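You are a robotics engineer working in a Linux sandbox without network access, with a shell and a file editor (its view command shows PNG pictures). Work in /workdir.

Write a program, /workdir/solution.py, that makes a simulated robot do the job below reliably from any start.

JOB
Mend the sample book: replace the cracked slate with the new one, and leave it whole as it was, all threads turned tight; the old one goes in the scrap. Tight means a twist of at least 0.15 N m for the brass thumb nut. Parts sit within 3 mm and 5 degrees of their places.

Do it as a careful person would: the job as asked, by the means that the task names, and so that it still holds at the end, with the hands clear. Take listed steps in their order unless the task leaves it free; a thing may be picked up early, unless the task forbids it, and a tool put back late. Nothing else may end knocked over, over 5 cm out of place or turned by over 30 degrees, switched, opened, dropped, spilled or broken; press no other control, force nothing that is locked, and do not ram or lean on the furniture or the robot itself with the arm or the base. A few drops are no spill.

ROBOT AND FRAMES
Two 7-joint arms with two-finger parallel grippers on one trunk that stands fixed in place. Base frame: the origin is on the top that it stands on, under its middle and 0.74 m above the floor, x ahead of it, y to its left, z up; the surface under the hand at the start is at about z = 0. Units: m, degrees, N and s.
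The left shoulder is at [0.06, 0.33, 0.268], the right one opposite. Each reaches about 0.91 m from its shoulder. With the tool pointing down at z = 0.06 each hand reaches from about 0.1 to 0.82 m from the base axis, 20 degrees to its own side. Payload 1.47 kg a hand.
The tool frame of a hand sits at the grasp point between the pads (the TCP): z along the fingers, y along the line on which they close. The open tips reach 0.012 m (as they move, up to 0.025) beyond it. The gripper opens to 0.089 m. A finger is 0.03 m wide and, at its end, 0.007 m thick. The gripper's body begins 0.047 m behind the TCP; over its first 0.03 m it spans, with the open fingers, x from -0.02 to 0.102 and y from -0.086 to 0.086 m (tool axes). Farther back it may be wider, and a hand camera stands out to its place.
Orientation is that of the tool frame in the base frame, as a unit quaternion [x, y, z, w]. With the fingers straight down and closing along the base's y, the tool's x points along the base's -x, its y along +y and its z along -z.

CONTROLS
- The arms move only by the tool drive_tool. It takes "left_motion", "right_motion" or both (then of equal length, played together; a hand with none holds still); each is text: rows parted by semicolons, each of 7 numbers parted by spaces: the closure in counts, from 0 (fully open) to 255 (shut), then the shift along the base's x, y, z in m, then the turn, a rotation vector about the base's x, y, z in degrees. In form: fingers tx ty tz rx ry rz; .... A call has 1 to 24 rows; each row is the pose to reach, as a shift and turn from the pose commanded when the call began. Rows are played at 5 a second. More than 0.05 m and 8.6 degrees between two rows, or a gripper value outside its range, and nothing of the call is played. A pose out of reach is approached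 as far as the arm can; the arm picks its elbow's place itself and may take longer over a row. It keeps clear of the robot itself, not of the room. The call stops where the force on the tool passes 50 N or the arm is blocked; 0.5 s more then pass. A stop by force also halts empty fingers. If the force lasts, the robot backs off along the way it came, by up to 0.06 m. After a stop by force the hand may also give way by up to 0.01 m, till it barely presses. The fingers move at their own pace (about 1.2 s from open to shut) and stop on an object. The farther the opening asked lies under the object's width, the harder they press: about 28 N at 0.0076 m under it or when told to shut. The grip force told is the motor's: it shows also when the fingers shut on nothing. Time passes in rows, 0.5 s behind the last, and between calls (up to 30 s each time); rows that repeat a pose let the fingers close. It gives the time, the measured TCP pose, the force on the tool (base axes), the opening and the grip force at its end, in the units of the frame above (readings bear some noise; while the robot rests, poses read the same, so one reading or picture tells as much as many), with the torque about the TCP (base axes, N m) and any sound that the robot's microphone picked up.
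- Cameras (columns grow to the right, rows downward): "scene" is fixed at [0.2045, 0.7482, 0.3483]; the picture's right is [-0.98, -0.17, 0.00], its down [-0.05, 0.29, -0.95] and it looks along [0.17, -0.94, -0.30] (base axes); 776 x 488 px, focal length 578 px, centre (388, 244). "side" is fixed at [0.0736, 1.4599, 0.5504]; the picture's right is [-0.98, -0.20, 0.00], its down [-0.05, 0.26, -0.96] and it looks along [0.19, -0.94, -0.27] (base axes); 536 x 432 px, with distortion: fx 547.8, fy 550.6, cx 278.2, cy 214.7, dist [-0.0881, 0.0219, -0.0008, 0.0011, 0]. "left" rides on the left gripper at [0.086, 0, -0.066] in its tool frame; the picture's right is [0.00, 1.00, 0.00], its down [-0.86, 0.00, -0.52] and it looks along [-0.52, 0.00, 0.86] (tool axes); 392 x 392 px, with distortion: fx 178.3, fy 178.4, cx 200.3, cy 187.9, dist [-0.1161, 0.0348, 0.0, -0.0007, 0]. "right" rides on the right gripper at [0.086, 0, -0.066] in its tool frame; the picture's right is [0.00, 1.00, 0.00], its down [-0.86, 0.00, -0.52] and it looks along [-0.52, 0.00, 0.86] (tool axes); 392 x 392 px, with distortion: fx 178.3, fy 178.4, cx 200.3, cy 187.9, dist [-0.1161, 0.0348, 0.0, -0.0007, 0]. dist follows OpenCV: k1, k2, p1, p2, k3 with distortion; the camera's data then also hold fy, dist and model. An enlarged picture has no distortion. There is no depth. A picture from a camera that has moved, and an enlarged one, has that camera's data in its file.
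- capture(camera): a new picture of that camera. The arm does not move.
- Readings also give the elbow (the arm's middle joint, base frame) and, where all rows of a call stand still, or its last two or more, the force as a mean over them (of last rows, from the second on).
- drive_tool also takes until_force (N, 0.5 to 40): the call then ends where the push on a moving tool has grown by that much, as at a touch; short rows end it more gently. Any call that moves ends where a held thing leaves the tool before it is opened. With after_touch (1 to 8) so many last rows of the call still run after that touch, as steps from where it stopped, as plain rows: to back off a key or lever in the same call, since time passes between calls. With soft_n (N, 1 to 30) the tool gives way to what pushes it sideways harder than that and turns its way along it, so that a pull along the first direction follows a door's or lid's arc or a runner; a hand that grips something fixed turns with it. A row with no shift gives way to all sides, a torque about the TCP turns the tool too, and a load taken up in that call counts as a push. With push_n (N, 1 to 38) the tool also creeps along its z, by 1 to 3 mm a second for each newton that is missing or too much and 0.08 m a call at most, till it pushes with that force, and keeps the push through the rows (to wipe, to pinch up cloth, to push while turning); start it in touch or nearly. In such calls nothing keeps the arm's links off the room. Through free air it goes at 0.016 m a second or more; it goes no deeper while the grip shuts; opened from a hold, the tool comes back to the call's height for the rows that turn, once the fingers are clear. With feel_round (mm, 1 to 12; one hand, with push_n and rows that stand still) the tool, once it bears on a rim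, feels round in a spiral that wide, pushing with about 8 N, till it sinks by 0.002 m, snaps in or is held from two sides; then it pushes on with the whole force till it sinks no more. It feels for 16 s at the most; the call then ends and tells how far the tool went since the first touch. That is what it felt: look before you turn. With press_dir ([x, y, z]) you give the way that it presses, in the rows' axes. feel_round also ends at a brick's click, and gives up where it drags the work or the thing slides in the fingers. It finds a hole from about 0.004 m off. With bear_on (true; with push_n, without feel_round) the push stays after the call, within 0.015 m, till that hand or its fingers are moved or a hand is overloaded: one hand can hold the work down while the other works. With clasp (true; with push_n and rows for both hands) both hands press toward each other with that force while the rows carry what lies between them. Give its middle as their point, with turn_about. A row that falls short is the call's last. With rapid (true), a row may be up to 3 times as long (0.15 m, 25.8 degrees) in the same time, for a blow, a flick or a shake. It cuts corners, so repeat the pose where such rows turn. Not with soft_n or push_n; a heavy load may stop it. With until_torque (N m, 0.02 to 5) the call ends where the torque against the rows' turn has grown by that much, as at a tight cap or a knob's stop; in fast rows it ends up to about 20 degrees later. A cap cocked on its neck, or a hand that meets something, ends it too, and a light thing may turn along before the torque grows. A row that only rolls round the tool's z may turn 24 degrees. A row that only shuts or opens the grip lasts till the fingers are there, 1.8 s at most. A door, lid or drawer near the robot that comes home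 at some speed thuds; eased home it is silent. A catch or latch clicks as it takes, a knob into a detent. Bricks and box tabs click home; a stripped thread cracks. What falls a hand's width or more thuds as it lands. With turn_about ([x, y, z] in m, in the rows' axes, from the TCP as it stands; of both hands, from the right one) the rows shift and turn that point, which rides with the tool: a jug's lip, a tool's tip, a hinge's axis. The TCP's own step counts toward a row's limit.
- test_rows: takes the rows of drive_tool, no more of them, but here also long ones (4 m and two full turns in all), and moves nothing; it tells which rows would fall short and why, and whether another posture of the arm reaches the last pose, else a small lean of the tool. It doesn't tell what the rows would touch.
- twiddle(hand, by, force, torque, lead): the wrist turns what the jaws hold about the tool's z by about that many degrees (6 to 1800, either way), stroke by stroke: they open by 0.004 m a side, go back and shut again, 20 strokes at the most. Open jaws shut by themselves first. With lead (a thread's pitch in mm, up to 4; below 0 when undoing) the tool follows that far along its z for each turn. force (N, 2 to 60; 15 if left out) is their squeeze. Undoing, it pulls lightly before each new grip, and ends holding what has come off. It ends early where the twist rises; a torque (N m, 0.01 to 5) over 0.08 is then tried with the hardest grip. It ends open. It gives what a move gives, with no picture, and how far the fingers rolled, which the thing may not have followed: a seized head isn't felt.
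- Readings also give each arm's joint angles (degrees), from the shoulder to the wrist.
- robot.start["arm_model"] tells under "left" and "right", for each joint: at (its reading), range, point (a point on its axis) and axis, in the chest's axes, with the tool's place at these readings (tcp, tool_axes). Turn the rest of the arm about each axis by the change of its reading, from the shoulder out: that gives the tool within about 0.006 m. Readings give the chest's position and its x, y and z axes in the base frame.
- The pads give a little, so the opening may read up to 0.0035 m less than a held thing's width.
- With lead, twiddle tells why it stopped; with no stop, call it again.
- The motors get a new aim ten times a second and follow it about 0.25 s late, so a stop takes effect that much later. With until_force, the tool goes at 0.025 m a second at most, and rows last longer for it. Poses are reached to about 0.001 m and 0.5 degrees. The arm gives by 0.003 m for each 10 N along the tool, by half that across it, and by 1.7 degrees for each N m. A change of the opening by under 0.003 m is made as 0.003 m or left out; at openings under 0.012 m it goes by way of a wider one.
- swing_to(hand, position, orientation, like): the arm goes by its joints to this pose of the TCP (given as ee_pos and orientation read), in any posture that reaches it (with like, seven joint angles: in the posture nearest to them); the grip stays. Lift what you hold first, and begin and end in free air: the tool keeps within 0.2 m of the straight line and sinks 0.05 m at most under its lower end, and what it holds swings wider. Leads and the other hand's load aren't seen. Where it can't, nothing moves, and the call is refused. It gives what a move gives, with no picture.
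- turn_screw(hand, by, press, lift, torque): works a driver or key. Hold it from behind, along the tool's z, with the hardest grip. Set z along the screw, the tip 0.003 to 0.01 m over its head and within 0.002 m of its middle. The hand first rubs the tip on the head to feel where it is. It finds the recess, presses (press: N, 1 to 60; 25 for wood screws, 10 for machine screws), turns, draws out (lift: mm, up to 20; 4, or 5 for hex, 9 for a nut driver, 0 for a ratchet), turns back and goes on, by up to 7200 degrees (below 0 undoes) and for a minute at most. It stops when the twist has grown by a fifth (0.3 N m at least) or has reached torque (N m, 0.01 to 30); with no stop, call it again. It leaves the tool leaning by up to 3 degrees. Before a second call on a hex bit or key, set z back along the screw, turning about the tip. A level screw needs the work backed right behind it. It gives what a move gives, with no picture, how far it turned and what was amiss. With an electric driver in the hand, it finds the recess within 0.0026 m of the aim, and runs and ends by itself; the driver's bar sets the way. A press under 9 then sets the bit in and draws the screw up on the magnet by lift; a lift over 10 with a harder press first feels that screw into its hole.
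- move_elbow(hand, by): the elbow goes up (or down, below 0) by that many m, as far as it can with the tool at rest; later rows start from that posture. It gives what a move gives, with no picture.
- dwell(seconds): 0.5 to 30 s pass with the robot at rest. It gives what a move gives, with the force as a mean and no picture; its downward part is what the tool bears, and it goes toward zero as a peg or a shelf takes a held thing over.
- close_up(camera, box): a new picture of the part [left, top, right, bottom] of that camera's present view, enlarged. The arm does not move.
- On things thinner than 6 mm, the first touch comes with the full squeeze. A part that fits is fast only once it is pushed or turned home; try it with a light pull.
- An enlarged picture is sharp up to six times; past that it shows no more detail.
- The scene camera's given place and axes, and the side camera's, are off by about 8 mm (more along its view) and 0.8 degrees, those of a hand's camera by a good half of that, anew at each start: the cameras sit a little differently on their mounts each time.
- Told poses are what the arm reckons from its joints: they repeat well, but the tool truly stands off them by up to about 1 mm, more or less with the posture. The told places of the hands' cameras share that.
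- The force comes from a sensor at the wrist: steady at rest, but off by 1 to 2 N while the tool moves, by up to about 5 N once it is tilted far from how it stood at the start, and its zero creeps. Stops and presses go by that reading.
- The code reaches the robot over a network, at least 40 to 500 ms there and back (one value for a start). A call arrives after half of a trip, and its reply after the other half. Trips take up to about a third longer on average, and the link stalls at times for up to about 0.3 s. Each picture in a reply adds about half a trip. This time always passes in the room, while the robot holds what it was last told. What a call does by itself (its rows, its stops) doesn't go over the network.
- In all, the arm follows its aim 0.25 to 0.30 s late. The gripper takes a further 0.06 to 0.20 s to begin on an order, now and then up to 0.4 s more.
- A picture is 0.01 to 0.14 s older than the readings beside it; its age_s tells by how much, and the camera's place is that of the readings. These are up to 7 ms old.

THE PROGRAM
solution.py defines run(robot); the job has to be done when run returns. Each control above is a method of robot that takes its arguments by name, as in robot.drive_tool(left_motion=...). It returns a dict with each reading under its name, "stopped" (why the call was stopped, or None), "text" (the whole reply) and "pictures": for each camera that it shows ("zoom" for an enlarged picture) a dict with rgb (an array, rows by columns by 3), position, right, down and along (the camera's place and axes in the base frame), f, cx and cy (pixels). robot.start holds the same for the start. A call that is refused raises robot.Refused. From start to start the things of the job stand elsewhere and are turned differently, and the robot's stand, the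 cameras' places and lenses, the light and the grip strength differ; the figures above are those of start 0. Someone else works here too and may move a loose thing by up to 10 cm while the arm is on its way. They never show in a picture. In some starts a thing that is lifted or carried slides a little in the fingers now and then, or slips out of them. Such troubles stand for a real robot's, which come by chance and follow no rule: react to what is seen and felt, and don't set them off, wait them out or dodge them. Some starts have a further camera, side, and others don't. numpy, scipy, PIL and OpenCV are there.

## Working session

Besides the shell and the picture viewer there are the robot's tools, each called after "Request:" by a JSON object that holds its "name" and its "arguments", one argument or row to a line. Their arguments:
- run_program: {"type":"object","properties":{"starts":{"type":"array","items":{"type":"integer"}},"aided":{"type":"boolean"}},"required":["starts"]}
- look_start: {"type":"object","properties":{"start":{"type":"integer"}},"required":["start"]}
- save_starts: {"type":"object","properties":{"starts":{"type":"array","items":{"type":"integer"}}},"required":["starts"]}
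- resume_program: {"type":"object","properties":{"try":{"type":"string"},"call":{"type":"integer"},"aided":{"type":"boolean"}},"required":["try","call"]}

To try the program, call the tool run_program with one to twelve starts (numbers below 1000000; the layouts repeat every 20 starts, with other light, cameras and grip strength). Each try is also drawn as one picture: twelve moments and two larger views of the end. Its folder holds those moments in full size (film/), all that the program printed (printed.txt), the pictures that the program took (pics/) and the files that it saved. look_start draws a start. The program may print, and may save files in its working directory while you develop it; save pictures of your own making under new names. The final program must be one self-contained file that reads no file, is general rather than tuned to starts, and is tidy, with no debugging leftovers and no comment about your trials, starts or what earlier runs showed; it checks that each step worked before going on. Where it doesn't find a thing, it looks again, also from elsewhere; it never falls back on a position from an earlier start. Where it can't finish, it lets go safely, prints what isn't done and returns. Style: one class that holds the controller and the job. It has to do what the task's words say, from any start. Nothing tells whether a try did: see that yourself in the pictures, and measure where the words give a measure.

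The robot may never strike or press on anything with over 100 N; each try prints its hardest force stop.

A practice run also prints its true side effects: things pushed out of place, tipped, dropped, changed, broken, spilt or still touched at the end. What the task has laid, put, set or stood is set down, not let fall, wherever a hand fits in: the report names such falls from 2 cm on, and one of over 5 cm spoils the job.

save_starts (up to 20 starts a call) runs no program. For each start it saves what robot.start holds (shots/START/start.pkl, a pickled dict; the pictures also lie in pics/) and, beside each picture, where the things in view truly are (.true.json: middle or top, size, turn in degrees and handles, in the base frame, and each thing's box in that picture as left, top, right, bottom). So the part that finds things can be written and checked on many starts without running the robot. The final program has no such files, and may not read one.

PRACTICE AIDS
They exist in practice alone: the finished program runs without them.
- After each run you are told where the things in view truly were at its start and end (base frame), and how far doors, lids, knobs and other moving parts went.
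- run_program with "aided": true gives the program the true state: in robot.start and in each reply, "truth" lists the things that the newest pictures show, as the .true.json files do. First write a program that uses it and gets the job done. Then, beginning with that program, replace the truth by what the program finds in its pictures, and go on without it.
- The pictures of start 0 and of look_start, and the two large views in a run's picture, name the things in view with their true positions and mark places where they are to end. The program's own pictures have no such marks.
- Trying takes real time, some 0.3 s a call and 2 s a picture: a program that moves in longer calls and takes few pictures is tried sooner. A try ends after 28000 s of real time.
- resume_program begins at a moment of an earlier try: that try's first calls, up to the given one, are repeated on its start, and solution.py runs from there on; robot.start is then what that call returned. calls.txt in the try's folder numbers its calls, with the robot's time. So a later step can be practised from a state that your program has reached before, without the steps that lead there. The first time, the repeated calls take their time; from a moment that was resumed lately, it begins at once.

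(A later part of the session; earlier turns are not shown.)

```bash
cd /workdir && sed -n 330,780p main.py
```

```text
        """Raise both hands, draw the left one in over its own base, and bring the right one over the table."""
        lifts = {hand: max(0.0, 0.38 - self.reading[hand + '_ee_pos'][2]) for hand in ('left', 'right')}
        self.call('drive_tool', **{hand + '_motion': ';'.join('0 0 0 %.4f 0 0 0' % z for z in np.linspace(0, lift, 10))
                                   for hand, lift in lifts.items()})
        self.swing('left', self.upright((0.257, 0.365), 0.52, 10.0), [-10, -35, 0, 110, 0, 100, 0])
        self.swing('right', self.lookouts()[0], [30, -35, 0, 110, 0, 100, 30])

    # ------------------------------------------------------------------ pictures

    @staticmethod
    def told_pose(picture):
        pose = np.eye(4)
        axes = np.column_stack([picture['right'], picture['down'], picture['along']])
        pose[:3, :3], pose[:3, 3] = Rotation.from_matrix(axes).as_matrix(), picture['position']
        return pose

    def camera(self, view):
        return view.told @ self.mount_error

    def project(self, view, points, camera=None):
        """The pixels that show the points."""
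        camera = self.camera(view) if camera is None else camera
        x, y, z = np.moveaxis((points - camera[:3, 3]) @ camera[:3, :3], -1, 0)
        x, y = x / np.maximum(z, 0.002), y / np.maximum(z, 0.002)
        lens = view.lens
        if lens.get('dist') is not None:
            k1, k2, p1, p2, k3 = lens['dist']
            r2 = np.minimum(x * x + y * y, 4.0)
            gain = 1 + r2 * (k1 + r2 * (k2 + r2 * k3))
            x, y = (x * gain + 2 * p1 * x * y + p2 * (r2 + 2 * x * x),
                    y * gain + 2 * p2 * x * y + p1 * (r2 + 2 * y * y))
        return np.stack([lens['f'] * x + lens['cx'], lens.get('fy', lens['f']) * y + lens['cy']], -1) - 0.5

    @staticmethod
    def sample(image, pixels):
        """The image at a two-dimensional array of pixels; zero outside it."""
        pixels = np.clip(pixels, -9, 9999).astype(np.float32)
        return cv2.remap(image, pixels[..., 0], pixels[..., 1], cv2.INTER_LINEAR)

    def look(self, pose=None, shape=None, margin=0.02):
        """A picture from the hand's camera; with a pose and a shape, enlarged round that thing."""
        if pose is None:
            return self.read_picture(self.call('capture', camera='right')['pictures']['right'])
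        wide = SimpleNamespace(lens=self.lens, told=self.tool() @ self.bracket)
        length, width, _ = SIZE[shape]
        pixels = self.project(wide, self.carry(pose, self.corners(length + 2 * margin, width + 2 * margin)))
        limit = np.array(self.lens['rgb'].shape[1::-1])
        pixels = np.clip(pixels, 0, limit)
        side = np.clip(np.ptp(pixels, axis=0).max(), limit.min() / 6, limit.min())
        corner = np.clip((pixels.min(0) + pixels.max(0) - side) / 2, 0, limit - side)
        box = [int(edge) for edge in (*corner, *(corner + side))]
        return self.read_picture(self.call('close_up', camera='right', box=box)['pictures']['zoom'])

    def read_picture(self, picture):
        """A view: the picture, its colours against the table's, and the pixels that the hand leaves free."""
        rgb = np.asarray(picture['rgb'], np.float32)
        view = SimpleNamespace(lens=picture, told=self.told_pose(picture), rgb=rgb)
        red, green, blue = cv2.split(np.log(cv2.GaussianBlur(rgb, (0, 0), 0.7) + 4))
        colours = np.dstack([red - green, blue - green, green])
        view.clear = self.uncovered(view, self.finger_hulls())
        if self.table_colour is None:
            pixels = self.project(view, self.map_points()[30:100, 70:210])
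            seen = self.sample(colours, pixels)[self.sample(view.clear, pixels) > 0.99]
            self.table_colour = np.median(seen, axis=0)
        table = self.table_colour
        bare = (np.linalg.norm(colours[..., :2] - table[:2], axis=2) < 0.06) & (colours[..., 2] > table[2] - 0.8)
        view.colours = colours - np.float32([*table[:2], np.median(colours[bare, 2]) if bare.mean() > 0.05 else table[2]])
        return view

    @staticmethod
    def finger_reach(opening):
        """How far the tips stand beyond the TCP."""
        return 0.025 - 3.6 * (opening - 0.03) ** 2

    def finger_hulls(self):
        """Convex bodies that hold the fingers and the gripper's front, in the base frame."""
        inner, tip = self.width() / 2, self.finger_reach(self.width()) + 0.001
        hulls = [[(x, y, z) for x in (-0.04, 0.036) for y in (-0.07, 0.07) for z in (-0.047, -0.05)]]
        for side in (-1, 1):
            pad = [(inner, tip), (inner + 0.008, tip), (inner, tip - 0.045), (inner + 0.016, tip - 0.045)]
            link = [(inner, tip - 0.045), (inner + 0.022, tip - 0.045), (inner * 0.6, -0.05), (inner + 0.03, -0.05)]
            hulls += [[(x, side * y, z) for x in (-0.015, 0.015) for y, z in part] for part in (pad, link)]
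        return [self.carry(self.tool(), hull) for hull in hulls]

    def uncovered(self, view, hulls):
        mask = np.ones(view.rgb.shape[:2], np.float32)
        for hull in hulls:
            pixels = np.clip(self.project(view, hull), -3000, 3000).astype(np.int32)
            cv2.fillConvexPoly(mask, cv2.convexHull(pixels), 0.0)
        return mask

    def clear_for(self, view, thing):
        """The pixels in which neither the hand nor what it holds hides the thing."""
        if self.held is None or self.held is thing:
            return view.clear
        length, width, depth = SIZE[self.held.shape]
        box = np.vstack([self.corners(length + 0.008, width + 0.004, z) for z in (0.001, -depth)])
        return view.clear * self.uncovered(view, [self.carry(self.tool() @ self.in_hand, box)])

    @staticmethod
    def likeness(colours, colour, spread):
        """From 0 to 1, how nearly the pixels are of this colour, in light or in shade."""
        hue = np.linalg.norm(colours[..., :2] - colour[:2], axis=-1) / spread
        shade = (colours[..., 2] - colour[2]) / (0.3 + 2 * spread)
        return (1 / (1 + hue ** 4 + shade ** 4)).astype(np.float32)

    def bare_table(self, view):
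        return self.likeness(view.colours, np.array([0.0, 0.0, -0.15]), 0.1)

    def paper(self, view):
        return self.likeness(view.colours, PAPER, 0.09) * (view.colours[..., 2] > -0.3)

    def coloured_like(self, view, thing):
        if thing.colour is None:
            return 1 - np.maximum(self.paper(view), self.bare_table(view))
        spread = 0.3 if thing.shape == 'nut' else 0.06 + 0.25 * np.linalg.norm(thing.colour[:2])
        return self.likeness(view.colours, thing.colour, spread)

    # ------------------------------------------------------------------ finding things in a picture

    def stencils(self, shape, yaw, cell):
        """Weights, on a grid of this cell, for a thing's own colour and for the paper of its label."""
        length, width, _ = SIZE[shape]
        half = math.ceil((math.hypot(length, width) / 2 + 0.014) / cell)
        x, y = np.mgrid[-half:half + 1, -half:half + 1] * cell
        cos, sin = math.cos(math.radians(yaw)), math.sin(math.radians(yaw))
        x, y = cos * x + sin * y, cos * y - sin * x
        outside = np.hypot(x, y) - length / 2 if shape == 'nut' else np.maximum(abs(x) - length / 2, abs(y) - width / 2)
        label = (abs(x - LABEL_CENTRE[0]) < LABEL_SIZE[0] / 2) & (abs(y) < LABEL_SIZE[1] / 2) & (shape == 'plate')
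        body, ring = (outside < 0) & ~label, (outside > 0.002) & (outside < 0.012)
        own = body / body.sum() - ring / ring.sum()
        if shape != 'plate':
            return [np.float32(own)]
        return [np.float32(0.6 * own), np.float32(0.4 * (label / label.sum() - body / body.sum()))]

    def candidates(self, view, thing, centre, span, height, count=1):
        """The likeliest poses of a thing that lies level at this height within span of centre."""
        cell = 0.0015 if thing.shape == 'nut' else 0.002 if span < 0.1 else 0.003
        half = math.ceil((span + SIZE[thing.shape][0] / 2) / cell)
        grid = np.moveaxis(np.mgrid[-half:half + 1, -half:half + 1], 0, -1) * cell + centre
        pixels = self.project(view, np.dstack([grid, np.full(grid.shape[:2], height)]))
        clear = self.clear_for(view, thing)
        layers = [self.sample(np.float32((layer - 0.5) * clear), pixels)
                  for layer in (self.coloured_like(view, thing), self.paper(view))]
        best, best_yaw = np.full(grid.shape[:2], -1.0), np.zeros(grid.shape[:2])
        for yaw in range(0, {'plate': 360, 'tray': 180, 'nut': 1}[thing.shape], 4):
            score = sum(cv2.filter2D(layer, -1, stencil, borderType=cv2.BORDER_CONSTANT)
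                        for layer, stencil in zip(layers, self.stencils(thing.shape, yaw, cell)))
            best_yaw[score > best], best = yaw, np.maximum(best, score)
        best[np.linalg.norm(grid - centre, axis=2) > span] = -1
        poses = []
        while len(poses) < count and best.max() > 0.3:
            peak = np.unravel_index(np.argmax(best), best.shape)
            poses.append(self.frame((*grid[peak], height), best_yaw[peak]))
            best[np.linalg.norm(grid - grid[peak], axis=2) < 0.05] = -1
        return poses

    @staticmethod
    def rectangle(length, width, spacing, spare):
        """Points along a rectangle's sides, but for its corners; their outward normals; their sides' numbers."""
        points, normals, sides = [], [], []
        for side, (x, y) in enumerate(((1, 0), (-1, 0), (0, 1), (0, -1))):
            run = width if x else length
            for along in np.linspace(spare - run / 2, run / 2 - spare, round(run / spacing)):
                points.append((x * length / 2 + along * y, y * width / 2 + along * x, 0.0))
                normals.append((x, y, 0.0))
                sides.append(side)
        return np.array(points), np.array(normals), np.array(sides)

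    def edges(self, view, shape, pose):
        """A shape's edges in this view: points, the ways from their plain side across them, and their numbers.

        A plate and the nut are traced from the top face out to the outline (edges 0 to 3), a plate only where
        no wall shows and also in to its label (4 to 7). The tray is traced from the table in to its silhouette.
        """
        length, width, depth = SIZE[shape]
        if shape == 'nut':
            angles = np.radians(np.arange(-45, 315, 5))
            outward = np.column_stack([np.cos(angles), np.sin(angles), np.zeros(len(angles))])
            return outward * length / 2, outward, np.arange(len(angles)) * 4 // len(angles)
        rim, outward, sides = self.rectangle(length, width, 0.003, 0.004 if shape == 'plate' else 0.014)
        sight = (np.linalg.inv(pose) @ self.camera(view))[:3, 3] - rim
        wall = np.sum(sight * outward, axis=1) / sight[:, 2]
        rim[wall > 0, 2] = -depth
        if shape == 'tray':
            return rim, -outward, sides
        sharp = wall < 0.06
        label, from_label, label_sides = self.rectangle(*LABEL_SIZE, 0.002, 0.003)
        return (np.vstack([rim[sharp], label + LABEL_CENTRE]), np.vstack([outward[sharp], -from_label]),
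                np.r_[sides[sharp], label_sides + 4])

    def trace(self, view, thing, pose, reach):
        """Where each edge of the thing truly lies in the view, sought within reach of where the pose puts it."""
        points, ways, edges = self.edges(view, thing.shape, pose)
        tangents, steps = np.cross(ways, (0, 0, 1.0)), np.linspace(-reach, reach, 41)
        lines = points[:, None] + steps[:, None] * ways[:, None]
        strands = [self.project(view, self.carry(pose, lines + side * tangents[:, None]))
                   for side in (0.0, -0.0007, 0.0007)]
        visible = self.sample(self.clear_for(view, thing), strands[0])[:, 4:21].min(1) > 0.99
        colours, rgb = (sum(self.sample(image, strand) for strand in strands) / 3 for image in (view.colours, view.rgb))
        weights = (1, 1, {'plate': 1.0, 'nut': 0.6, 'tray': 0.0}[thing.shape])
        departed = np.linalg.norm((colours - colours[:, :4].mean(1, keepdims=True)) * weights, axis=2) > 0.18
        first = np.argmax(departed, axis=1)[:, None]
        slope = np.linalg.norm(np.gradient(cv2.GaussianBlur(rgb, (7, 1), 1.5), axis=1), axis=2)
        per_step = np.linalg.norm(strands[0][:, 21] - strands[0][:, 20], axis=1)[:, None]
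        index = np.arange(len(steps))
        slope *= abs(index - first) <= 2 + 2.5 / per_step
        slope = np.maximum(slope - 0.5 * slope.max(1, keepdims=True), 0) + 1e-9
        offsets = (slope * steps).sum(1) / slope.sum(1)
        seen = self.project(view, self.carry(pose, points + offsets[:, None] * ways))
        along = strands[2][:, 20] - strands[1][:, 20]
        across = np.column_stack([-along[:, 1], along[:, 0]]) / (np.linalg.norm(along, axis=1)[:, None] + 1e-9)
        across *= np.sign(np.sum(across * (strands[0][:, 21] - strands[0][:, 20]), axis=1))[:, None]
        found = visible & departed.any(1)
        return SimpleNamespace(points=points[found], edges=edges[found], seen=seen[found], across=across[found],
                               visible=np.bincount(edges[visible], minlength=8))

    def misfit(self, view, marks, pose, bleed, camera=None):
        """Pixels from the traced edges to the pose's, where outline and label may each bleed a little."""
        pixels = self.project(view, self.carry(pose, marks.points), camera)
        return np.sum((pixels - marks.seen) * marks.across, axis=1) + bleed[marks.edges // 4]

    @staticmethod
    def solve(misfits, start, slack, scale):
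        """The values, each within about its slack of zero, that make most misfits small against scale."""
        def residuals(values):
            return np.r_[scale * np.arcsinh(misfits(values) / scale), values / slack]

        return least_squares(residuals, start, x_scale='jac', max_nfev=30).x

    def align(self, views, thing, guess, height_slack, tilt_slack):
        """The pose near guess that best lays the thing's edges on the views'; each edge's points that match and show."""
        plate = thing.shape == 'plate'
        tilt_slack = math.radians(tilt_slack if plate else 0.01)
        slack = np.array([1, 1, height_slack, tilt_slack, tilt_slack, 1e-4 if thing.shape == 'nut' else 1, 0.3, 0.3])

        def misfits(trial):
            pose = guess @ self.nudge(trial)
            return np.concatenate([self.misfit(view, marks, pose, trial[6:]) for view, marks in zip(views, traces)])

        change = np.zeros(8)
        for reach in (0.005 if thing.shape == 'nut' else 0.008, 0.005, 0.003, 0.002):
            traces = [self.trace(view, thing, guess @ self.nudge(change), reach) for view in views]
            edges = np.concatenate([marks.edges for marks in traces])
            if len(edges) < 16:
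                return guess, np.zeros(8), np.ones(8)
            change = self.solve(misfits, change, slack, 100 * reach)
        matched = np.bincount(edges[abs(misfits(change)) < (1.3 if plate else 2.0)], minlength=8)
        return guess @ self.nudge(change), matched, sum(marks.visible for marks in traces)

    def fit(self, view, thing, guess, height_slack=0.004, tilt_slack=1.5):
        """The thing's pose near guess, from its edges in one view; None if they do not match."""
        pose, matched, visible = self.align([view], thing, guess, height_slack, tilt_slack)
        confirmed, share = (matched >= 4) & (matched >= 0.4 * visible), matched.sum() / visible.sum()
        if share < 0.6 or np.sum(~confirmed & (visible >= 8)) > 1:
            return None
        if thing.shape == 'plate':
            end_known = confirmed[:2].any() or (thing is self.held and (confirmed[2:6].all() or share > 0.8))
            placed = end_known and confirmed[4:6].any() and confirmed[[2, 3, 6, 7]].sum() >= 2
            return pose if placed and confirmed.sum() >= 5 else None
        return pose if confirmed.sum() >= 3 or (thing is self.held and confirmed.sum() >= 2) else None

    def colour_of(self, view, thing, pose):
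        """A plate's colour, taken beside its label."""
        points = [[(x, y, 0) for x in np.linspace(-0.075, 0.045, 25)] for y in (-0.018, 0.018)]
        pixels = self.project(view, self.carry(pose, points))
        clear = self.sample(self.clear_for(view, thing), pixels) > 0.99
        return np.median(self.sample(view.colours, pixels)[clear], axis=0) if clear.any() else np.zeros(3)

    def claimed(self, pose, thing):
        """Whether another thing that could be mistaken for this one is known to lie there."""
        return any(other is not self.held and (thing.colour is None or other.colour is thing.colour)
                   and self.gap(pose, other.pose, axes=2) < 0.04 for other in self.others(thing))

    def measure(self, view, thing, guess, span=0.04):
        """The pose, in an enlarged view, of a thing that lies about level at or near guess; None if there is none."""
        def starts():
            yield guess
            for height in (guess[2, 3], *((0.03, 0.055, NUT_TOP) if thing is self.nut else ())):
                for pose in self.candidates(view, thing, guess[:2, 3], span, height):
                    yield from (pose, pose @ self.frame((0, 0, 0), 180))

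        for start in starts():
            pose = self.fit(view, thing, start)
            if pose is None or self.claimed(pose, thing):
                continue
            if thing.shape != 'plate':
                return pose
            colour = self.colour_of(view, thing, pose)
            if thing.colour is None and abs(pose[2, 3] - guess[2, 3]) < 0.007:
                thing.colour = colour
            if thing.colour is not None and np.linalg.norm((colour - thing.colour)[:2]) < 0.16:
                return pose
        return None

    def evidence(self, view, thing):
        """For each pixel 1 if it shows the thing's colour, 0 if that cannot be told, and else -1."""
        alike = [self.carry(other.pose, self.vertices(other.shape))
                 for other in self.others(thing) if other.colour is thing.colour]
        own, label = self.coloured_like(view, thing), self.paper(view) * (thing.shape == 'plate')
        return (own - (1 - own) * (1 - label)) * view.clear * self.uncovered(view, alike)

    def silhouette_pose(self, views, thing, place):
        """The pose, however tilted, in which a thing near place best covers its colour in several views; or None."""
        depth = SIZE[thing.shape][2]
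        body = self.vertices(thing.shape) + (0, 0, depth / 2)
        layers = [self.evidence(view, thing) for view in views]
        grid = np.moveaxis(np.mgrid[-0.2:0.2:0.003, -0.2:0.2:0.003, 0.002:0.11:0.003], 0, -1) + (*place[:2, 3], 0)
        votes = sum(self.sample(layer, self.project(view, grid.reshape(len(grid), -1, 3)))
                    for view, layer in zip(views, layers))
        blobs, count = ndimage.label(votes.reshape(grid.shape[:3]) > 1.5)
        if not count:
            return None
        blob = grid[blobs == np.argmax(np.bincount(blobs[blobs > 0]))]
        along = np.linalg.svd(blob - blob.mean(0), full_matrices=False)[2][0]
        start = self.frame(blob.mean(0), math.degrees(math.atan2(along[1], along[0])))

        def covered(change, row_sums):
            points = self.carry(start @ self.nudge(change), body)
            buried = 1e6 * max(0.0, -0.001 - points[:, 2].min())
            return buried + sum(self.enclosed(sums, self.project(view, points)) for view, sums in zip(views, row_sums))

        def settle(change):
            simplex = change + np.vstack([np.zeros(6), np.diag([0.005] * 3 + [0.2] * 3)])
            return minimize(covered, change, (against,), method='Nelder-Mead',
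                            options={'initial_simplex': simplex, 'maxfev': 300})

        against = [-np.cumsum(layer, axis=1) for layer in layers]
        leans = [(0, 0)] + [(lean * math.cos(way), lean * math.sin(way)) for lean in (0.6, 1.3)
                            for way in np.radians(range(0, 360, 60))]
        best = settle(min((settle(np.r_[0, 0, 0, lean, 0]) for lean in leans), key=lambda result: result.fun).x)
        if -best.fun <= 0.4 * covered(best.x, [np.cumsum(view.clear, axis=1) for view in views]):
            return None
        pose = start @ self.nudge(best.x)
        return (pose if pose[2, 2] > 0 else pose @ FINGERS_DOWN) @ self.frame((0, 0, depth / 2))

    def refine(self, views, plate, rough):
        """A plate's pose, made closer by its edges in several views, and whether it shows no label."""
        pose, matched, visible = max((self.align(views, plate, rough @ self.frame((0, 0, 0), way), 0.005, 15.0)
                                      for way in (0, 180)), key=lambda result: result[1].sum())
        trusted = matched[:4].sum() > 0.5 * visible[:4].sum() and self.gap(pose, rough) < 0.01
        return pose if trusted else rough, matched[4:].sum() < 0.25 * visible[4:].sum()

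    @staticmethod
    def enclosed(row_sums, pixels):
        """The sum of an image, given summed along its rows, over the convex hull of pixels."""
        hull = cv2.convexHull(np.float32(pixels))[:, 0]
        hull = np.roll(hull, -np.argmin(hull[:, 1]), axis=0)
        bottom, (height, width) = np.argmax(hull[:, 1]), row_sums.shape
        rows = np.arange(max(0, math.ceil(hull[0, 1])), min(height, math.ceil(hull[bottom, 1])))
        sides = [np.interp(rows, side[:, 1], side[:, 0]) for side in (hull[:bottom + 1], np.vstack([hull[bottom:], hull[:1]])[::-1])]
        left, right = (row_sums[rows, np.clip(np.rint(edge).astype(int), 0, width - 1)]
                       for edge in (np.minimum(*sides), np.maximum(*sides)))
        return float(np.sum(right - left))

    # ------------------------------------------------------------------ the map of the table

    @staticmethod
    def map_points():
        return np.stack(np.meshgrid(MAP_X, MAP_Y, [0.0], indexing='ij'), -1)[:, :, 0]

    @staticmethod
    def on_map(layer, xy):
        index = np.rint((xy - (MAP_X[0], MAP_Y[0])) / CELL).astype(int)
        return layer[np.clip(index[..., 0], 0, len(MAP_X) - 1), np.clip(index[..., 1], 0, len(MAP_Y) - 1)]

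    @staticmethod
    def clearance(blocked):
        return cv2.distanceTransform(np.uint8(~blocked), cv2.DIST_L2, 5) * CELL

    def others(self, thing):
        return [other for other in self.things if other is not thing and other.pose is not None]

    def footprint(self, thing, margin=0.0):
        length, width, _ = BACK_SIZE if thing is self.top else SIZE[thing.shape]
        local = self.carry(np.linalg.inv(self.level(thing.pose)), self.map_points())
        return (abs(local[..., 0]) < length / 2 + margin) & (abs(local[..., 1]) < width / 2 + margin)

    def taken(self, but, margin=0.0):
        """The cells under the things of the job, other than one."""
        return np.any([self.footprint(thing, margin) for thing in self.others(but)], axis=0)

    def pegs(self):
        """The post and the pin as boxes: the pose of the top face and the size of each."""
        book = self.level(self.top.pose, 0.0)
        return [(book @ self.frame((x, 0, top)), (width, width, top))
                for x, width, top in ((POST_X, POST_WIDTH, POST_TOP), (PIN_X, PIN_WIDTH, PIN_TOP))]

    def room(self, points, but):
        """The distance from each point to the things of the job, other than one; below 0 inside them."""
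        length, width, depth = SIZE['tray']
        under_top = self.top.pose[2, 3] - SIZE['plate'][2]
        boxes = self.pegs() + [(self.level(self.top.pose, BACK_SIZE[2]), BACK_SIZE),
                               (self.level(self.top.pose, under_top), (*SIZE['plate'][:2], under_top))]
        for side in (-0.5, 0.5):
            boxes += [(self.tray.pose @ self.frame((side * (length - TRAY_WALL), 0, 0)), (TRAY_WALL, width, depth)),
                      (self.tray.pose @ self.frame((0, side * (width - TRAY_WALL), 0)), (length, TRAY_WALL, depth))]
        boxes += [(thing.pose, SIZE[thing.shape]) for thing in self.others(but) if thing is not self.tray]
        nearest = np.inf
        for pose, size in boxes:
            excess = abs(self.carry(np.linalg.inv(pose), points) + (0, 0, size[2] / 2)) - np.array(size) / 2
            distance = np.linalg.norm(np.maximum(excess, 0), axis=-1) + np.minimum(excess.max(-1), 0)
            nearest = np.minimum(nearest, distance)
        return nearest

    def hand_room(self, tool, opening, but):
        """The least distance from the hand to the things, other than one; 0 where it would touch the table."""
        tip = self.finger_reach(opening)
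        points = [(x, y, -0.047) for x in np.linspace(-0.02, 0.102, 16) for y in np.linspace(-0.06, 0.06, 16)]
        for back in np.linspace(0, tip + 0.047, 18):
            thickness = np.interp(back, (0.005, 0.007, 0.04, 0.05), (0.007, 0.0155, 0.0155, 0.022))
            points += [(x, side * (opening / 2 + y), tip - back)
                       for x in np.linspace(-0.015, 0.015, 7) for y in (0.001, thickness) for side in (-1, 1)]
        points = self.carry(tool, points)
        return self.room(points, but).min() if points[:, 2].min() > 0 else 0.0

    def goals(self, thing):
        """The poses, all as good, in which a thing is to end."""
        if thing is self.nut:
            post = self.level(self.top.pose, NUT_TOP) @ self.frame((POST_X, 0, 0))
            return [post @ self.frame((0, 0, 0), yaw) for yaw in range(0, 360, 30)]
        if thing is self.cracked_slate:
            floor = self.level(self.tray.pose, TRAY_FLOOR + SIZE['plate'][2])
            return [floor @ self.frame((x, y, 0), yaw) for x, y in ((0, 0), (0.015, 0), (-0.015, 0)) for yaw in (0, 180)]
        return [self.shifted(self.top.pose, z=SIZE['plate'][2])]

    def delivers(self, thing, hold, stance, spare=0.0):
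        """The goals of a thing that the arm reaches in a stance, if hold is the tool's pose in the thing's frame."""
        return [goal for goal in self.goals(thing) if self.reaches(goal @ hold, stance, spare)]

    def free_spot(self, thing):
        """A pose in which to lay the held thing down: roomy, near, and handy for taking it on to its goal."""
        room = self.clearance(~self.free | self.taken(thing) | self.footprint(self.top, BOOK_BERTH))
        headroom = self.clearance(self.tall | self.footprint(self.top))
        length, width, depth = SIZE[thing.shape]
        needs = [(x, y) for x in np.linspace(-length / 2, length / 2, 5) for y in (-width / 2, width / 2)]
        needs += [(x, side * (width / 2 + 0.018)) for x in (-0.015, 0.015) for side in (-1, 1)]
        body = [(x, y) for x in (-0.035, 0.035, 0.105) for y in (-0.08, 0.0, 0.08)]
        spots = self.map_points()[::2, ::2, :2].reshape(-1, 2)
        spots = spots[(self.on_map(room, spots) > width / 2) & (spots[:, 0] > TRUNK_KEEP_OUT)]
        lying = self.level(FINGERS_DOWN @ self.in_hand)
        onward = [(way, stance) for way in (0, 180) for stance in REACH if not thing.inverted
                  and self.delivers(thing, self.frame((0, 0, 0), way), stance)] or [(0, 0), (180, 0)]
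        best_cost, best = np.inf, None
        for yaw in range(0, 360, 10):
            offset = self.frame((0, 0, 0), yaw) @ lying
            tools = spots - offset[:2, 3]
            space = np.minimum(
                self.on_map(room, spots[:, None] + np.array(needs) @ offset[:2, :2].T).min(1),
                self.on_map(headroom, tools[:, None] + np.array(body) @ self.frame((0, 0, 0), yaw)[:2, :2].T).min(1) + 0.015)
            handy = np.any([self.leeway(spots, self.yaw(offset) + way, stance) > 0.02 + END_GRIP * thing.inverted
```

```bash
cd /workdir && sed -n 780,1160p main.py
```

```text
            handy = np.any([self.leeway(spots, self.yaw(offset) + way, stance) > 0.02 + END_GRIP * thing.inverted
                            for way, stance in onward], axis=0)
            leeway = self.leeway(tools, yaw, self.stance)
            cost = (np.linalg.norm(tools - self.aim[:2, 3], axis=1) + 0.0005 * abs(self.wrap(yaw - self.yaw(self.aim)))
                    - 8 * np.minimum(space, 0.04) - 3 * np.minimum(leeway, 0.06) + 1.0 * ~handy)
            cost[(space < 0.02) | (leeway <= 0.02)] = np.inf
            if cost.min() < best_cost:
                best_cost, best = cost.min(), self.frame((*spots[np.argmin(cost)], depth), self.yaw(offset))
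        if best is None:
            raise RuntimeError('there is no room to lay the %s down' % thing.name)
        return best

    # ------------------------------------------------------------------ looking for things

    def lookouts(self):
        """High tool poses from which the camera sees the whole of the table's front."""
        lean = self.nudge(np.radians([0, 0, 0, 0, 10, 0]))
        ahead = [self.upright((0.36, y), 0.44, 0.0) @ lean for y in (-0.17, 0.1, -0.45)]
        return ahead + [pose @ self.frame((-0.04, 0, 0.06), turn) for pose, turn in zip(ahead, (40, -40, 40))]

    def sightings(self, view, thing, height):
        """Where a wide view seems to show a thing that lies at this height."""
        return [pose for pose in self.candidates(view, thing, np.array([0.33, -0.17]), 0.52, height, count=3)
                if not self.claimed(pose, thing)]

    def survey(self):
        """Find the book, the new slate and the tray, and map the bare table."""
        wanted = [(self.top, COVER_TOP), (self.new_slate, SIZE['plate'][2]), (self.tray, SIZE['tray'][2])]
        for number, lookout in enumerate(self.lookouts()):
            self.travel(lookout)
            view = self.look()
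            self.free |= self.sample(self.bare_table(view) * view.clear, self.project(view, self.map_points())) > 0.5
            for thing, height in wanted:
                for guess in self.sightings(view, thing, height) if thing.pose is None else []:
                    pose = self.measure(self.look(guess, thing.shape, 0.03), thing, guess)
                    if pose is not None and abs(pose[2, 3] - height) < 0.025:
                        thing.pose = self.level(pose, height)
                        break
            if number >= 2 and all(thing.pose is not None for thing, _ in wanted):
                break
        for thing, _ in wanted:
            if thing.pose is None:
                raise RuntimeError('the %s is nowhere to be seen' % thing.name)
        self.free = cv2.morphologyEx(np.uint8(self.free), cv2.MORPH_CLOSE, np.ones((3, 3), np.uint8)) > 0
        self.free |= self.taken(None, 0.025)
        self.tall = ~self.free & ~self.footprint(self.top, 0.07)

    def note(self, thing, pose, inverted=False):
        """Remember a thing's measured pose; gives how far that is from the one before."""
        moved, thing.inverted = self.gap(pose, thing.pose, axes=2), inverted
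        if thing is self.top or thing is self.tray:
            thing.pose = self.level(pose, thing.pose[2, 3])
        elif self.tilt(pose) < 2.5:
            resting = SIZE[thing.shape][2]
            thing.pose = self.level(pose, resting if pose[2, 3] < resting + 0.0025 else None)
        else:
            thing.pose = pose
        return moved

    def confirm(self, thing, guess):
        """A thing's pose near guess, from a close view; None if it is not seen or one view cannot settle it.

        A plate that leans can look like a level one afloat, so that is believed only on the book's post.
        """
        pose = self.measure(self.look(guess, thing.shape), thing, guess)
        if pose is None or thing.shape != 'plate' or thing is self.top:
            return pose
        afloat = pose[2, 3] > TRAY_FLOOR + SIZE['plate'][2] + 0.003
        return None if afloat and self.gap(pose, self.top.pose, axes=2) > 0.01 else pose

    def review_neighbours(self, thing):
        """Measure anew, from where the hand is, the things next to one: they may have been pushed."""
        for other in self.others(thing):
            if self.gap(other.pose, thing.pose, axes=2) < 0.15:
                pose = self.confirm(other, other.pose)
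                if pose is not None:
                    self.note(other, pose)

    def examine(self, thing, place):
        """Look at a place from three sides in turn, to make a thing out near it. False if it is not there."""
        distance, azimuth = self.polar(place[:2, 3])
        views = []
        for wrist in (0.0, -75.0, 75.0):
            self.travel(self.from_polar(np.clip(distance, 0.24, 0.6), azimuth, 0.22, wrist))
            views.append(self.look(place, thing.shape, 0.1))
            pose = self.measure(views[-1], thing, place, span=0.12)
            if pose is not None:
                pose = self.confirm(thing, pose)
            if pose is not None:
                self.note(thing, pose)
                return True
        pose = None if thing is self.top or thing is self.tray else self.silhouette_pose(views, thing, place)
        if pose is not None:
            self.note(thing, *((pose,) if thing is self.nut else self.refine(views, thing, pose)))
        return pose is not None

    def search(self, thing):
        """Find a thing that is not as it was: first near its last place, then from high up."""
        self.take_stance(0)
        self.set_opening(FULL_OPENING)
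        if self.examine(thing, thing.pose):
            return
        for lookout in self.lookouts():
            self.travel(lookout)
            places = self.sightings(self.look(), thing, thing.pose[2, 3])
            for place in sorted(places, key=lambda pose: self.gap(pose, thing.pose)):
                if self.examine(thing, place):
                    return
        raise RuntimeError('the %s is nowhere to be seen' % thing.name)

    def calibrate(self):
        """Work out how the hand's camera truly sits, from pictures of the cover taken all round."""
        cover, sightings = self.top, []
        distance, azimuth = self.polar(cover.pose[:2, 3])
        distance = np.clip(distance, REACH[0][0] + 0.01, REACH[0][1] - 0.04)
        for wrist, aside in ((-75, 0.04), (-25, -0.05), (25, 0.05), (75, -0.04)):
            self.travel(self.from_polar(distance, azimuth + math.degrees(aside / distance), 0.18, wrist))
            view = self.look(cover.pose, 'plate', 0.03)
            pose = self.measure(view, cover, cover.pose)
            if pose is not None and self.gap(pose, cover.pose) < 0.025:
                sightings.append((view, self.trace(view, cover, pose, 0.002)))
        if len(sightings) < 3:
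            self.search(cover)
            return False

        def unpack(values):
            return self.nudge(values[:6]), cover.pose @ self.nudge([*values[6:8], 0, 0, 0, values[8]])

        def misfits(values):
            error, pose = unpack(values)
            return [self.misfit(view, marks, pose, values[9:], view.told @ error) for view, marks in sightings]

        values, slack = np.zeros(11), np.repeat([0.02, 1.0, 0.3], [6, 3, 2])
        for scale in (5.0, 0.3):
            values = self.solve(lambda trial: np.concatenate(misfits(trial)), values, slack, scale)
        if max(np.median(abs(misfit)) for misfit in misfits(values)) > 0.7:
            self.search(cover)
            return False
        self.mount_error, cover.pose = unpack(values)
        return True

    def locate(self, thing):
        """Hover over a thing and measure its pose; look round for it if it is not as it was."""
        for _ in range(3):
            grips = self.grips(thing)
            if not grips:
                break
            stance, grip = grips[0]
            self.take_stance(stance)
            self.travel(self.upright(grip[:2, 3], HOVER_HEIGHT, self.yaw(grip)))
            pose = self.confirm(thing, thing.pose)
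            if pose is None:
                break
            if self.note(thing, pose) < 0.02:
                return
        self.search(thing)

    def locate_past_load(self, thing, yaw, aside):
        """Measure the book's or the tray's pose from beside it, past the load, with the tool at about this yaw."""
        room, headroom = self.clearance(self.taken(self.held)), self.clearance(self.tall)

        def cost(tool):
            xy = tool[:2, 3]
            return (self.gap(tool, self.aim) - 10 * min(self.on_map(room, xy), 0.045)
                    - 10 * min(self.on_map(headroom, xy), 0.12) + 10 * (not self.reaches(tool, self.stance, 0.003)))

        for _ in range(3):
            way = 180 * (abs(self.wrap(yaw - self.yaw(thing.pose))) > 90)
            over = self.upright(thing.pose[:2, 3], CARRY_HEIGHT, self.yaw(thing.pose) + way)
            beside = [over @ self.frame((back, side * aside, 0)) for back in (-0.025, 0.01) for side in (-1, 1)]
            self.travel(min(beside[:2] if any(self.reaches(tool, self.stance, 0.003) for tool in beside[:2])
                            else beside, key=cost))
            view = self.look(thing.pose, thing.shape)
            pose = self.measure(view, thing, thing.pose)
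            if pose is not None:
                pose = self.fit(view, thing, self.level(pose, thing.pose[2, 3]), height_slack=0.0005, tilt_slack=0.2)
            if pose is None:
                break
            if self.note(thing, pose) < 0.02:
                return
        self.lay_aside()
        self.search(thing)
        raise RuntimeError('the %s was not where it had been' % thing.name)

    def inspect_load(self):
        """Measure how the held thing sits in the fingers, in which it may have slid. False if it cannot be made out."""
        guess = self.tool() @ self.in_hand
        view = self.look(guess, self.held.shape, 0.012)
        for slide in sorted(np.arange(-7, 8) * 0.06 * SIZE[self.held.shape][0], key=abs):
            start = self.tool() @ self.frame((slide, 0, 0)) @ self.in_hand
            pose = self.fit(view, self.held, start, height_slack=0.003 if self.held.shape == 'plate' else 0.001)
            if pose is not None and self.gap(pose, start) < 0.015:
                self.in_hand = np.linalg.inv(self.tool()) @ pose
                if self.tilt(self.in_hand) < 1.5:
                    self.in_hand = FINGERS_DOWN @ self.level(FINGERS_DOWN @ self.in_hand)
                return True
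        return False

    # ------------------------------------------------------------------ taking things up

    def grips(self, thing):
        """The stances and tool poses in which the arm could hold a thing, the handiest first.

        A plate is best held by its middle, unless only another hold gets it into the scrap tray;
        one that has to be turned over, by the end far from the camera.
        """
        pose, height = thing.pose, GRIP_HEIGHT[thing.shape]
        scrap = thing is self.cracked_slate and thing is not self.top
        to_turn = thing.inverted and not scrap and self.is_aside(thing)
        if thing.shape == 'plate':
            options = [(abs(x + END_GRIP * to_turn) + 10 * shy,
                        pose @ self.frame((0, 0, 0), way) @ self.frame((x, 0, height + shy)) @ FINGERS_DOWN)
                       for x in np.linspace(-END_GRIP, END_GRIP, 9) for shy in (0.0, 0.003) for way in (0, 180)]
        else:
            *xy, z = self.carry(pose, (0, 0, -SIZE['nut'][2] / 2))
            lean = math.degrees(math.atan2(pose[1, 2], pose[0, 2]))
            options = [(0.0, self.upright(xy, z + SIZE['nut'][2] / 2 + height, lean + turn))
                       for turn in range(0, 360, 180 if self.tilt(pose) > 10 else 15)]
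        ranked = []
        for (cost, grip), stance in itertools.product(options, REACH):
            leeway = self.leeway(grip[:2, 3], self.yaw(grip), stance)
            hold = np.linalg.inv(self.level(pose)) @ self.level(grip)
            if leeway >= 0:
                relayed = stance != 0 if to_turn else not self.delivers(thing, hold, stance)
                cost += (0.07 if scrap else 0.008) * relayed + 0.002 * (stance != self.stance) + 0.003 * abs(stance) - 0.01 * leeway
                cost += 0.05 * (leeway == 0) + 0.02 * self.on_map(self.tall, self.carry(grip, (0.1, 0, 0))[:2])
                ranked.append((cost + 0.002 * (1 - math.cos(math.radians(self.yaw(grip) - self.polar(grip[:2, 3])[1]))),
                               stance, grip))
        return [(stance, grip) for _, stance, grip in sorted(ranked, key=lambda option: option[0])]

    def clear_grip(self, thing):
        """The handiest stance, tool pose and opening at which the fingers have room; None if they have none."""
        width = SIZE[thing.shape][1]
        if self.tilt(thing.pose) < 50 or thing is self.nut:
            for (stance, grip), opening in itertools.product(self.grips(thing), (OPENING[thing.shape], width + 0.007)):
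                if (self.hand_room(grip, opening, thing) > 0.0015 * (1 + self.misses)
                        and self.hand_room(grip, width, thing) > 0):
                    return stance, grip, opening
        return None

    def drag_free(self, thing):
        """Slide a thing that leaves the fingers no room away from its neighbours, by pressing on its top.

        A plate that leans sideways is pressed on its upper edge, lest the fingertips slide down its face.
        """
        length, width, depth = SIZE[thing.shape]
        outline = self.carry(thing.pose, self.rectangle(length, width, 0.01, 0.0)[0]) * (1, 1, 0) + (0, 0, depth / 2)
        unknown = self.clearance(~self.free)
        uphill = np.sign(thing.pose[2, 1]) * (abs(thing.pose[2, 1]) > 0.17)
        crest = self.frame(self.carry(thing.pose, (0, uphill * width / 2, 0)), self.yaw(thing.pose))

        def freedom(shift):
            paths = outline + np.linspace(0.25, 1, 4)[:, None, None] * shift
            return np.minimum(self.room(paths, thing), self.on_map(unknown, paths[..., :2])).min(1).sum()

        def touch_at(turn):
            inset = 0.002 + 0.008 * abs(math.sin(math.radians(turn)))
            return crest @ self.frame((0, -uphill * inset, self.finger_reach(0.0)), turn) @ FINGERS_DOWN

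        shifts = [0.045 * self.frame((0, 0, 0), yaw)[:3, 0] for yaw in range(0, 360, 15)]
        options = [(freedom(shift) + 3 * min(self.hand_room(touch, 0.0, thing), 0.004) - 0.002 * abs(stance),
                    stance, touch, shift)
                   for shift in sorted(shifts, key=freedom)[-6:] for touch in map(touch_at, range(0, 360, 30))
                   for stance in REACH if self.reaches(touch, stance) and self.reaches(self.shifted(touch, *shift), stance)]
        if not options:
            raise RuntimeError('the %s is out of reach' % thing.name)
        _, stance, touch, shift = max(options, key=lambda option: option[0])
        self.take_stance(stance)
        self.travel(self.at_height(touch, HOVER_HEIGHT))
        self.set_opening(0.0)
        self.move(self.shifted(touch, z=0.025))
        if self.move(self.at_height(touch, self.finger_reach(0.0) + 0.002), step=0.0025, until_force=3.0):
            self.play([self.aim] * 8, push_n=7.0)
            self.play(self.line(self.shifted(self.aim, *shift), 0.0019, 6.0), push_n=7.0)
            thing.pose = self.level(self.shifted(thing.pose, *shift), depth)
        self.rise()
        self.set_opening(OPENING[thing.shape])
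        self.misses = 0

    def lower_open_hand(self, stance, grip, opening, thing):
        """Bring the open fingers down either side of a thing."""
        self.take_stance(stance)
        self.travel(self.at_height(grip, max(HOVER_HEIGHT, grip[2, 3] + 0.03)))
        self.set_opening(opening)
        self.move(grip @ self.frame((0, 0, -0.025)))
        if self.move(grip, step=0.005, until_force=5.0) and self.gap(self.tool(), grip) > 0.003:
            if self.misses > 1:
                self.awkward.append((stance, grip))
            raise RuntimeError('the fingers met something on the way to the %s' % thing.name)

    def close_on(self, thing):
        self.set_opening(0.0)
        if not self.holds(thing):
            raise RuntimeError('the fingers missed the %s' % thing.name)

    def take_up(self, thing):
        """Count a thing as held, and no longer as part of the book."""
        self.held, self.in_hand = thing, np.linalg.inv(self.tool()) @ thing.pose
        if thing is self.top:
            self.top = self.thing('sample', 'plate', None, self.shifted(thing.pose, z=-SIZE['plate'][2]))
            self.things.append(self.top)

    def lift(self):
        """Raise the load just clear of the post, gently while anything may catch it; let go if it is caught."""
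        thing, start = self.held, self.aim
        body = self.carry(start @ self.in_hand, self.vertices(thing.shape))
        needed = POST_TOP + 0.012 - body[:, 2].min()
        gently = needed if self.room(body, thing).min() < 0.015 else min(needed, 0.01)
        if gently > 0.003 and self.move(self.shifted(start, z=gently), step=0.005, until_force=7.0):
            self.let_go()
            raise RuntimeError('the %s is caught' % thing.name)
        self.rise(start[2, 3] + needed)

    def pick(self, thing):
        """Take a thing that has just been located and lift it, or else make room to take it."""
        if thing is self.nut and self.on_post():
            return self.unscrew()
        if self.misses or self.clear_grip(thing) is None:
            self.review_neighbours(thing)
        choice = self.clear_grip(thing)
        if choice is None and thing is self.top:
            raise RuntimeError('the fingers have no room at the book')
        if choice is None:
            return self.drag_free(thing)
        self.misses += thing is not self.top
        self.lower_open_hand(*choice, thing)
        unloaded = self.force()
        self.close_on(thing)
        self.misses = 0
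        x, y, _ = (self.force() - unloaded) / SIDE_STIFFNESS
        self.take_up(thing)
        self.move(self.shifted(self.aim, x, y, 0.002))
        self.lift()

    # ------------------------------------------------------------------ putting things down

    def let_go(self):
        thing, self.held = self.held, None
        thing.pose = self.level(self.tool() @ self.in_hand)
        self.set_opening(OPENING[thing.shape])
        self.move(self.aim @ self.frame((0, 0, -0.025)), step=0.008)
        self.rise()

    def carry_over(self, pose):
        """Bring the load level over a pose, no lower than it is carried now."""
        tool = pose @ np.linalg.inv(self.in_hand)
        self.travel(self.at_height(tool, max(CARRY_HEIGHT, self.aim[2, 3])))

    def lay_down(self, lying):
        """Lay the held thing down in a level pose. False if something is in the way."""
        self.carry_over(lying)
        clear = 0.012 if self.inspect_load() else 0.04
        goal = self.level(self.tool() @ self.in_hand, lying[2, 3]) @ np.linalg.inv(self.in_hand)
        self.move(self.shifted(goal, z=0.045))
        if not self.move(self.shifted(goal, z=clear), step=0.005, until_force=3.0):
            if not self.move(self.shifted(goal, z=-0.007), step=0.0015, until_force=3.0):
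                raise RuntimeError('the %s found nothing to rest on' % self.held.name)
        if self.tool()[2, 3] > goal[2, 3] + clear / 2:
            self.lift()
            return False
        self.let_go()
        return True

    def tip_down(self, lying):
        """Set down a thing that is held askew, leaning it so that it settles on a face."""
        thing = self.held
        over = self.upright(lying[:2, 3], CARRY_HEIGHT, self.yaw(lying) - self.yaw(FINGERS_DOWN @ self.in_hand))
        self.travel(over)
        if self.tilt(self.in_hand) > 50:
            self.move(over @ self.nudge(np.radians([0, 0, 0, 0, 45, 0])))
        lowest = self.carry(self.aim @ self.in_hand, self.vertices(thing.shape))[:, 2].min()
        ground = self.shifted(self.aim, z=-lowest)
        self.move(self.shifted(ground, z=0.025))
        self.move(self.shifted(ground, z=-0.008), step=0.002, until_force=3.0)
        self.let_go()
        thing.pose = self.level(thing.pose, lying[2, 3])
        return True

    def turning_place(self):
        """The upright tool pose on the table with most room to stand a plate on end and lay the arm out beyond."""
        room = self.clearance(~self.free | self.taken(self.held))
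```

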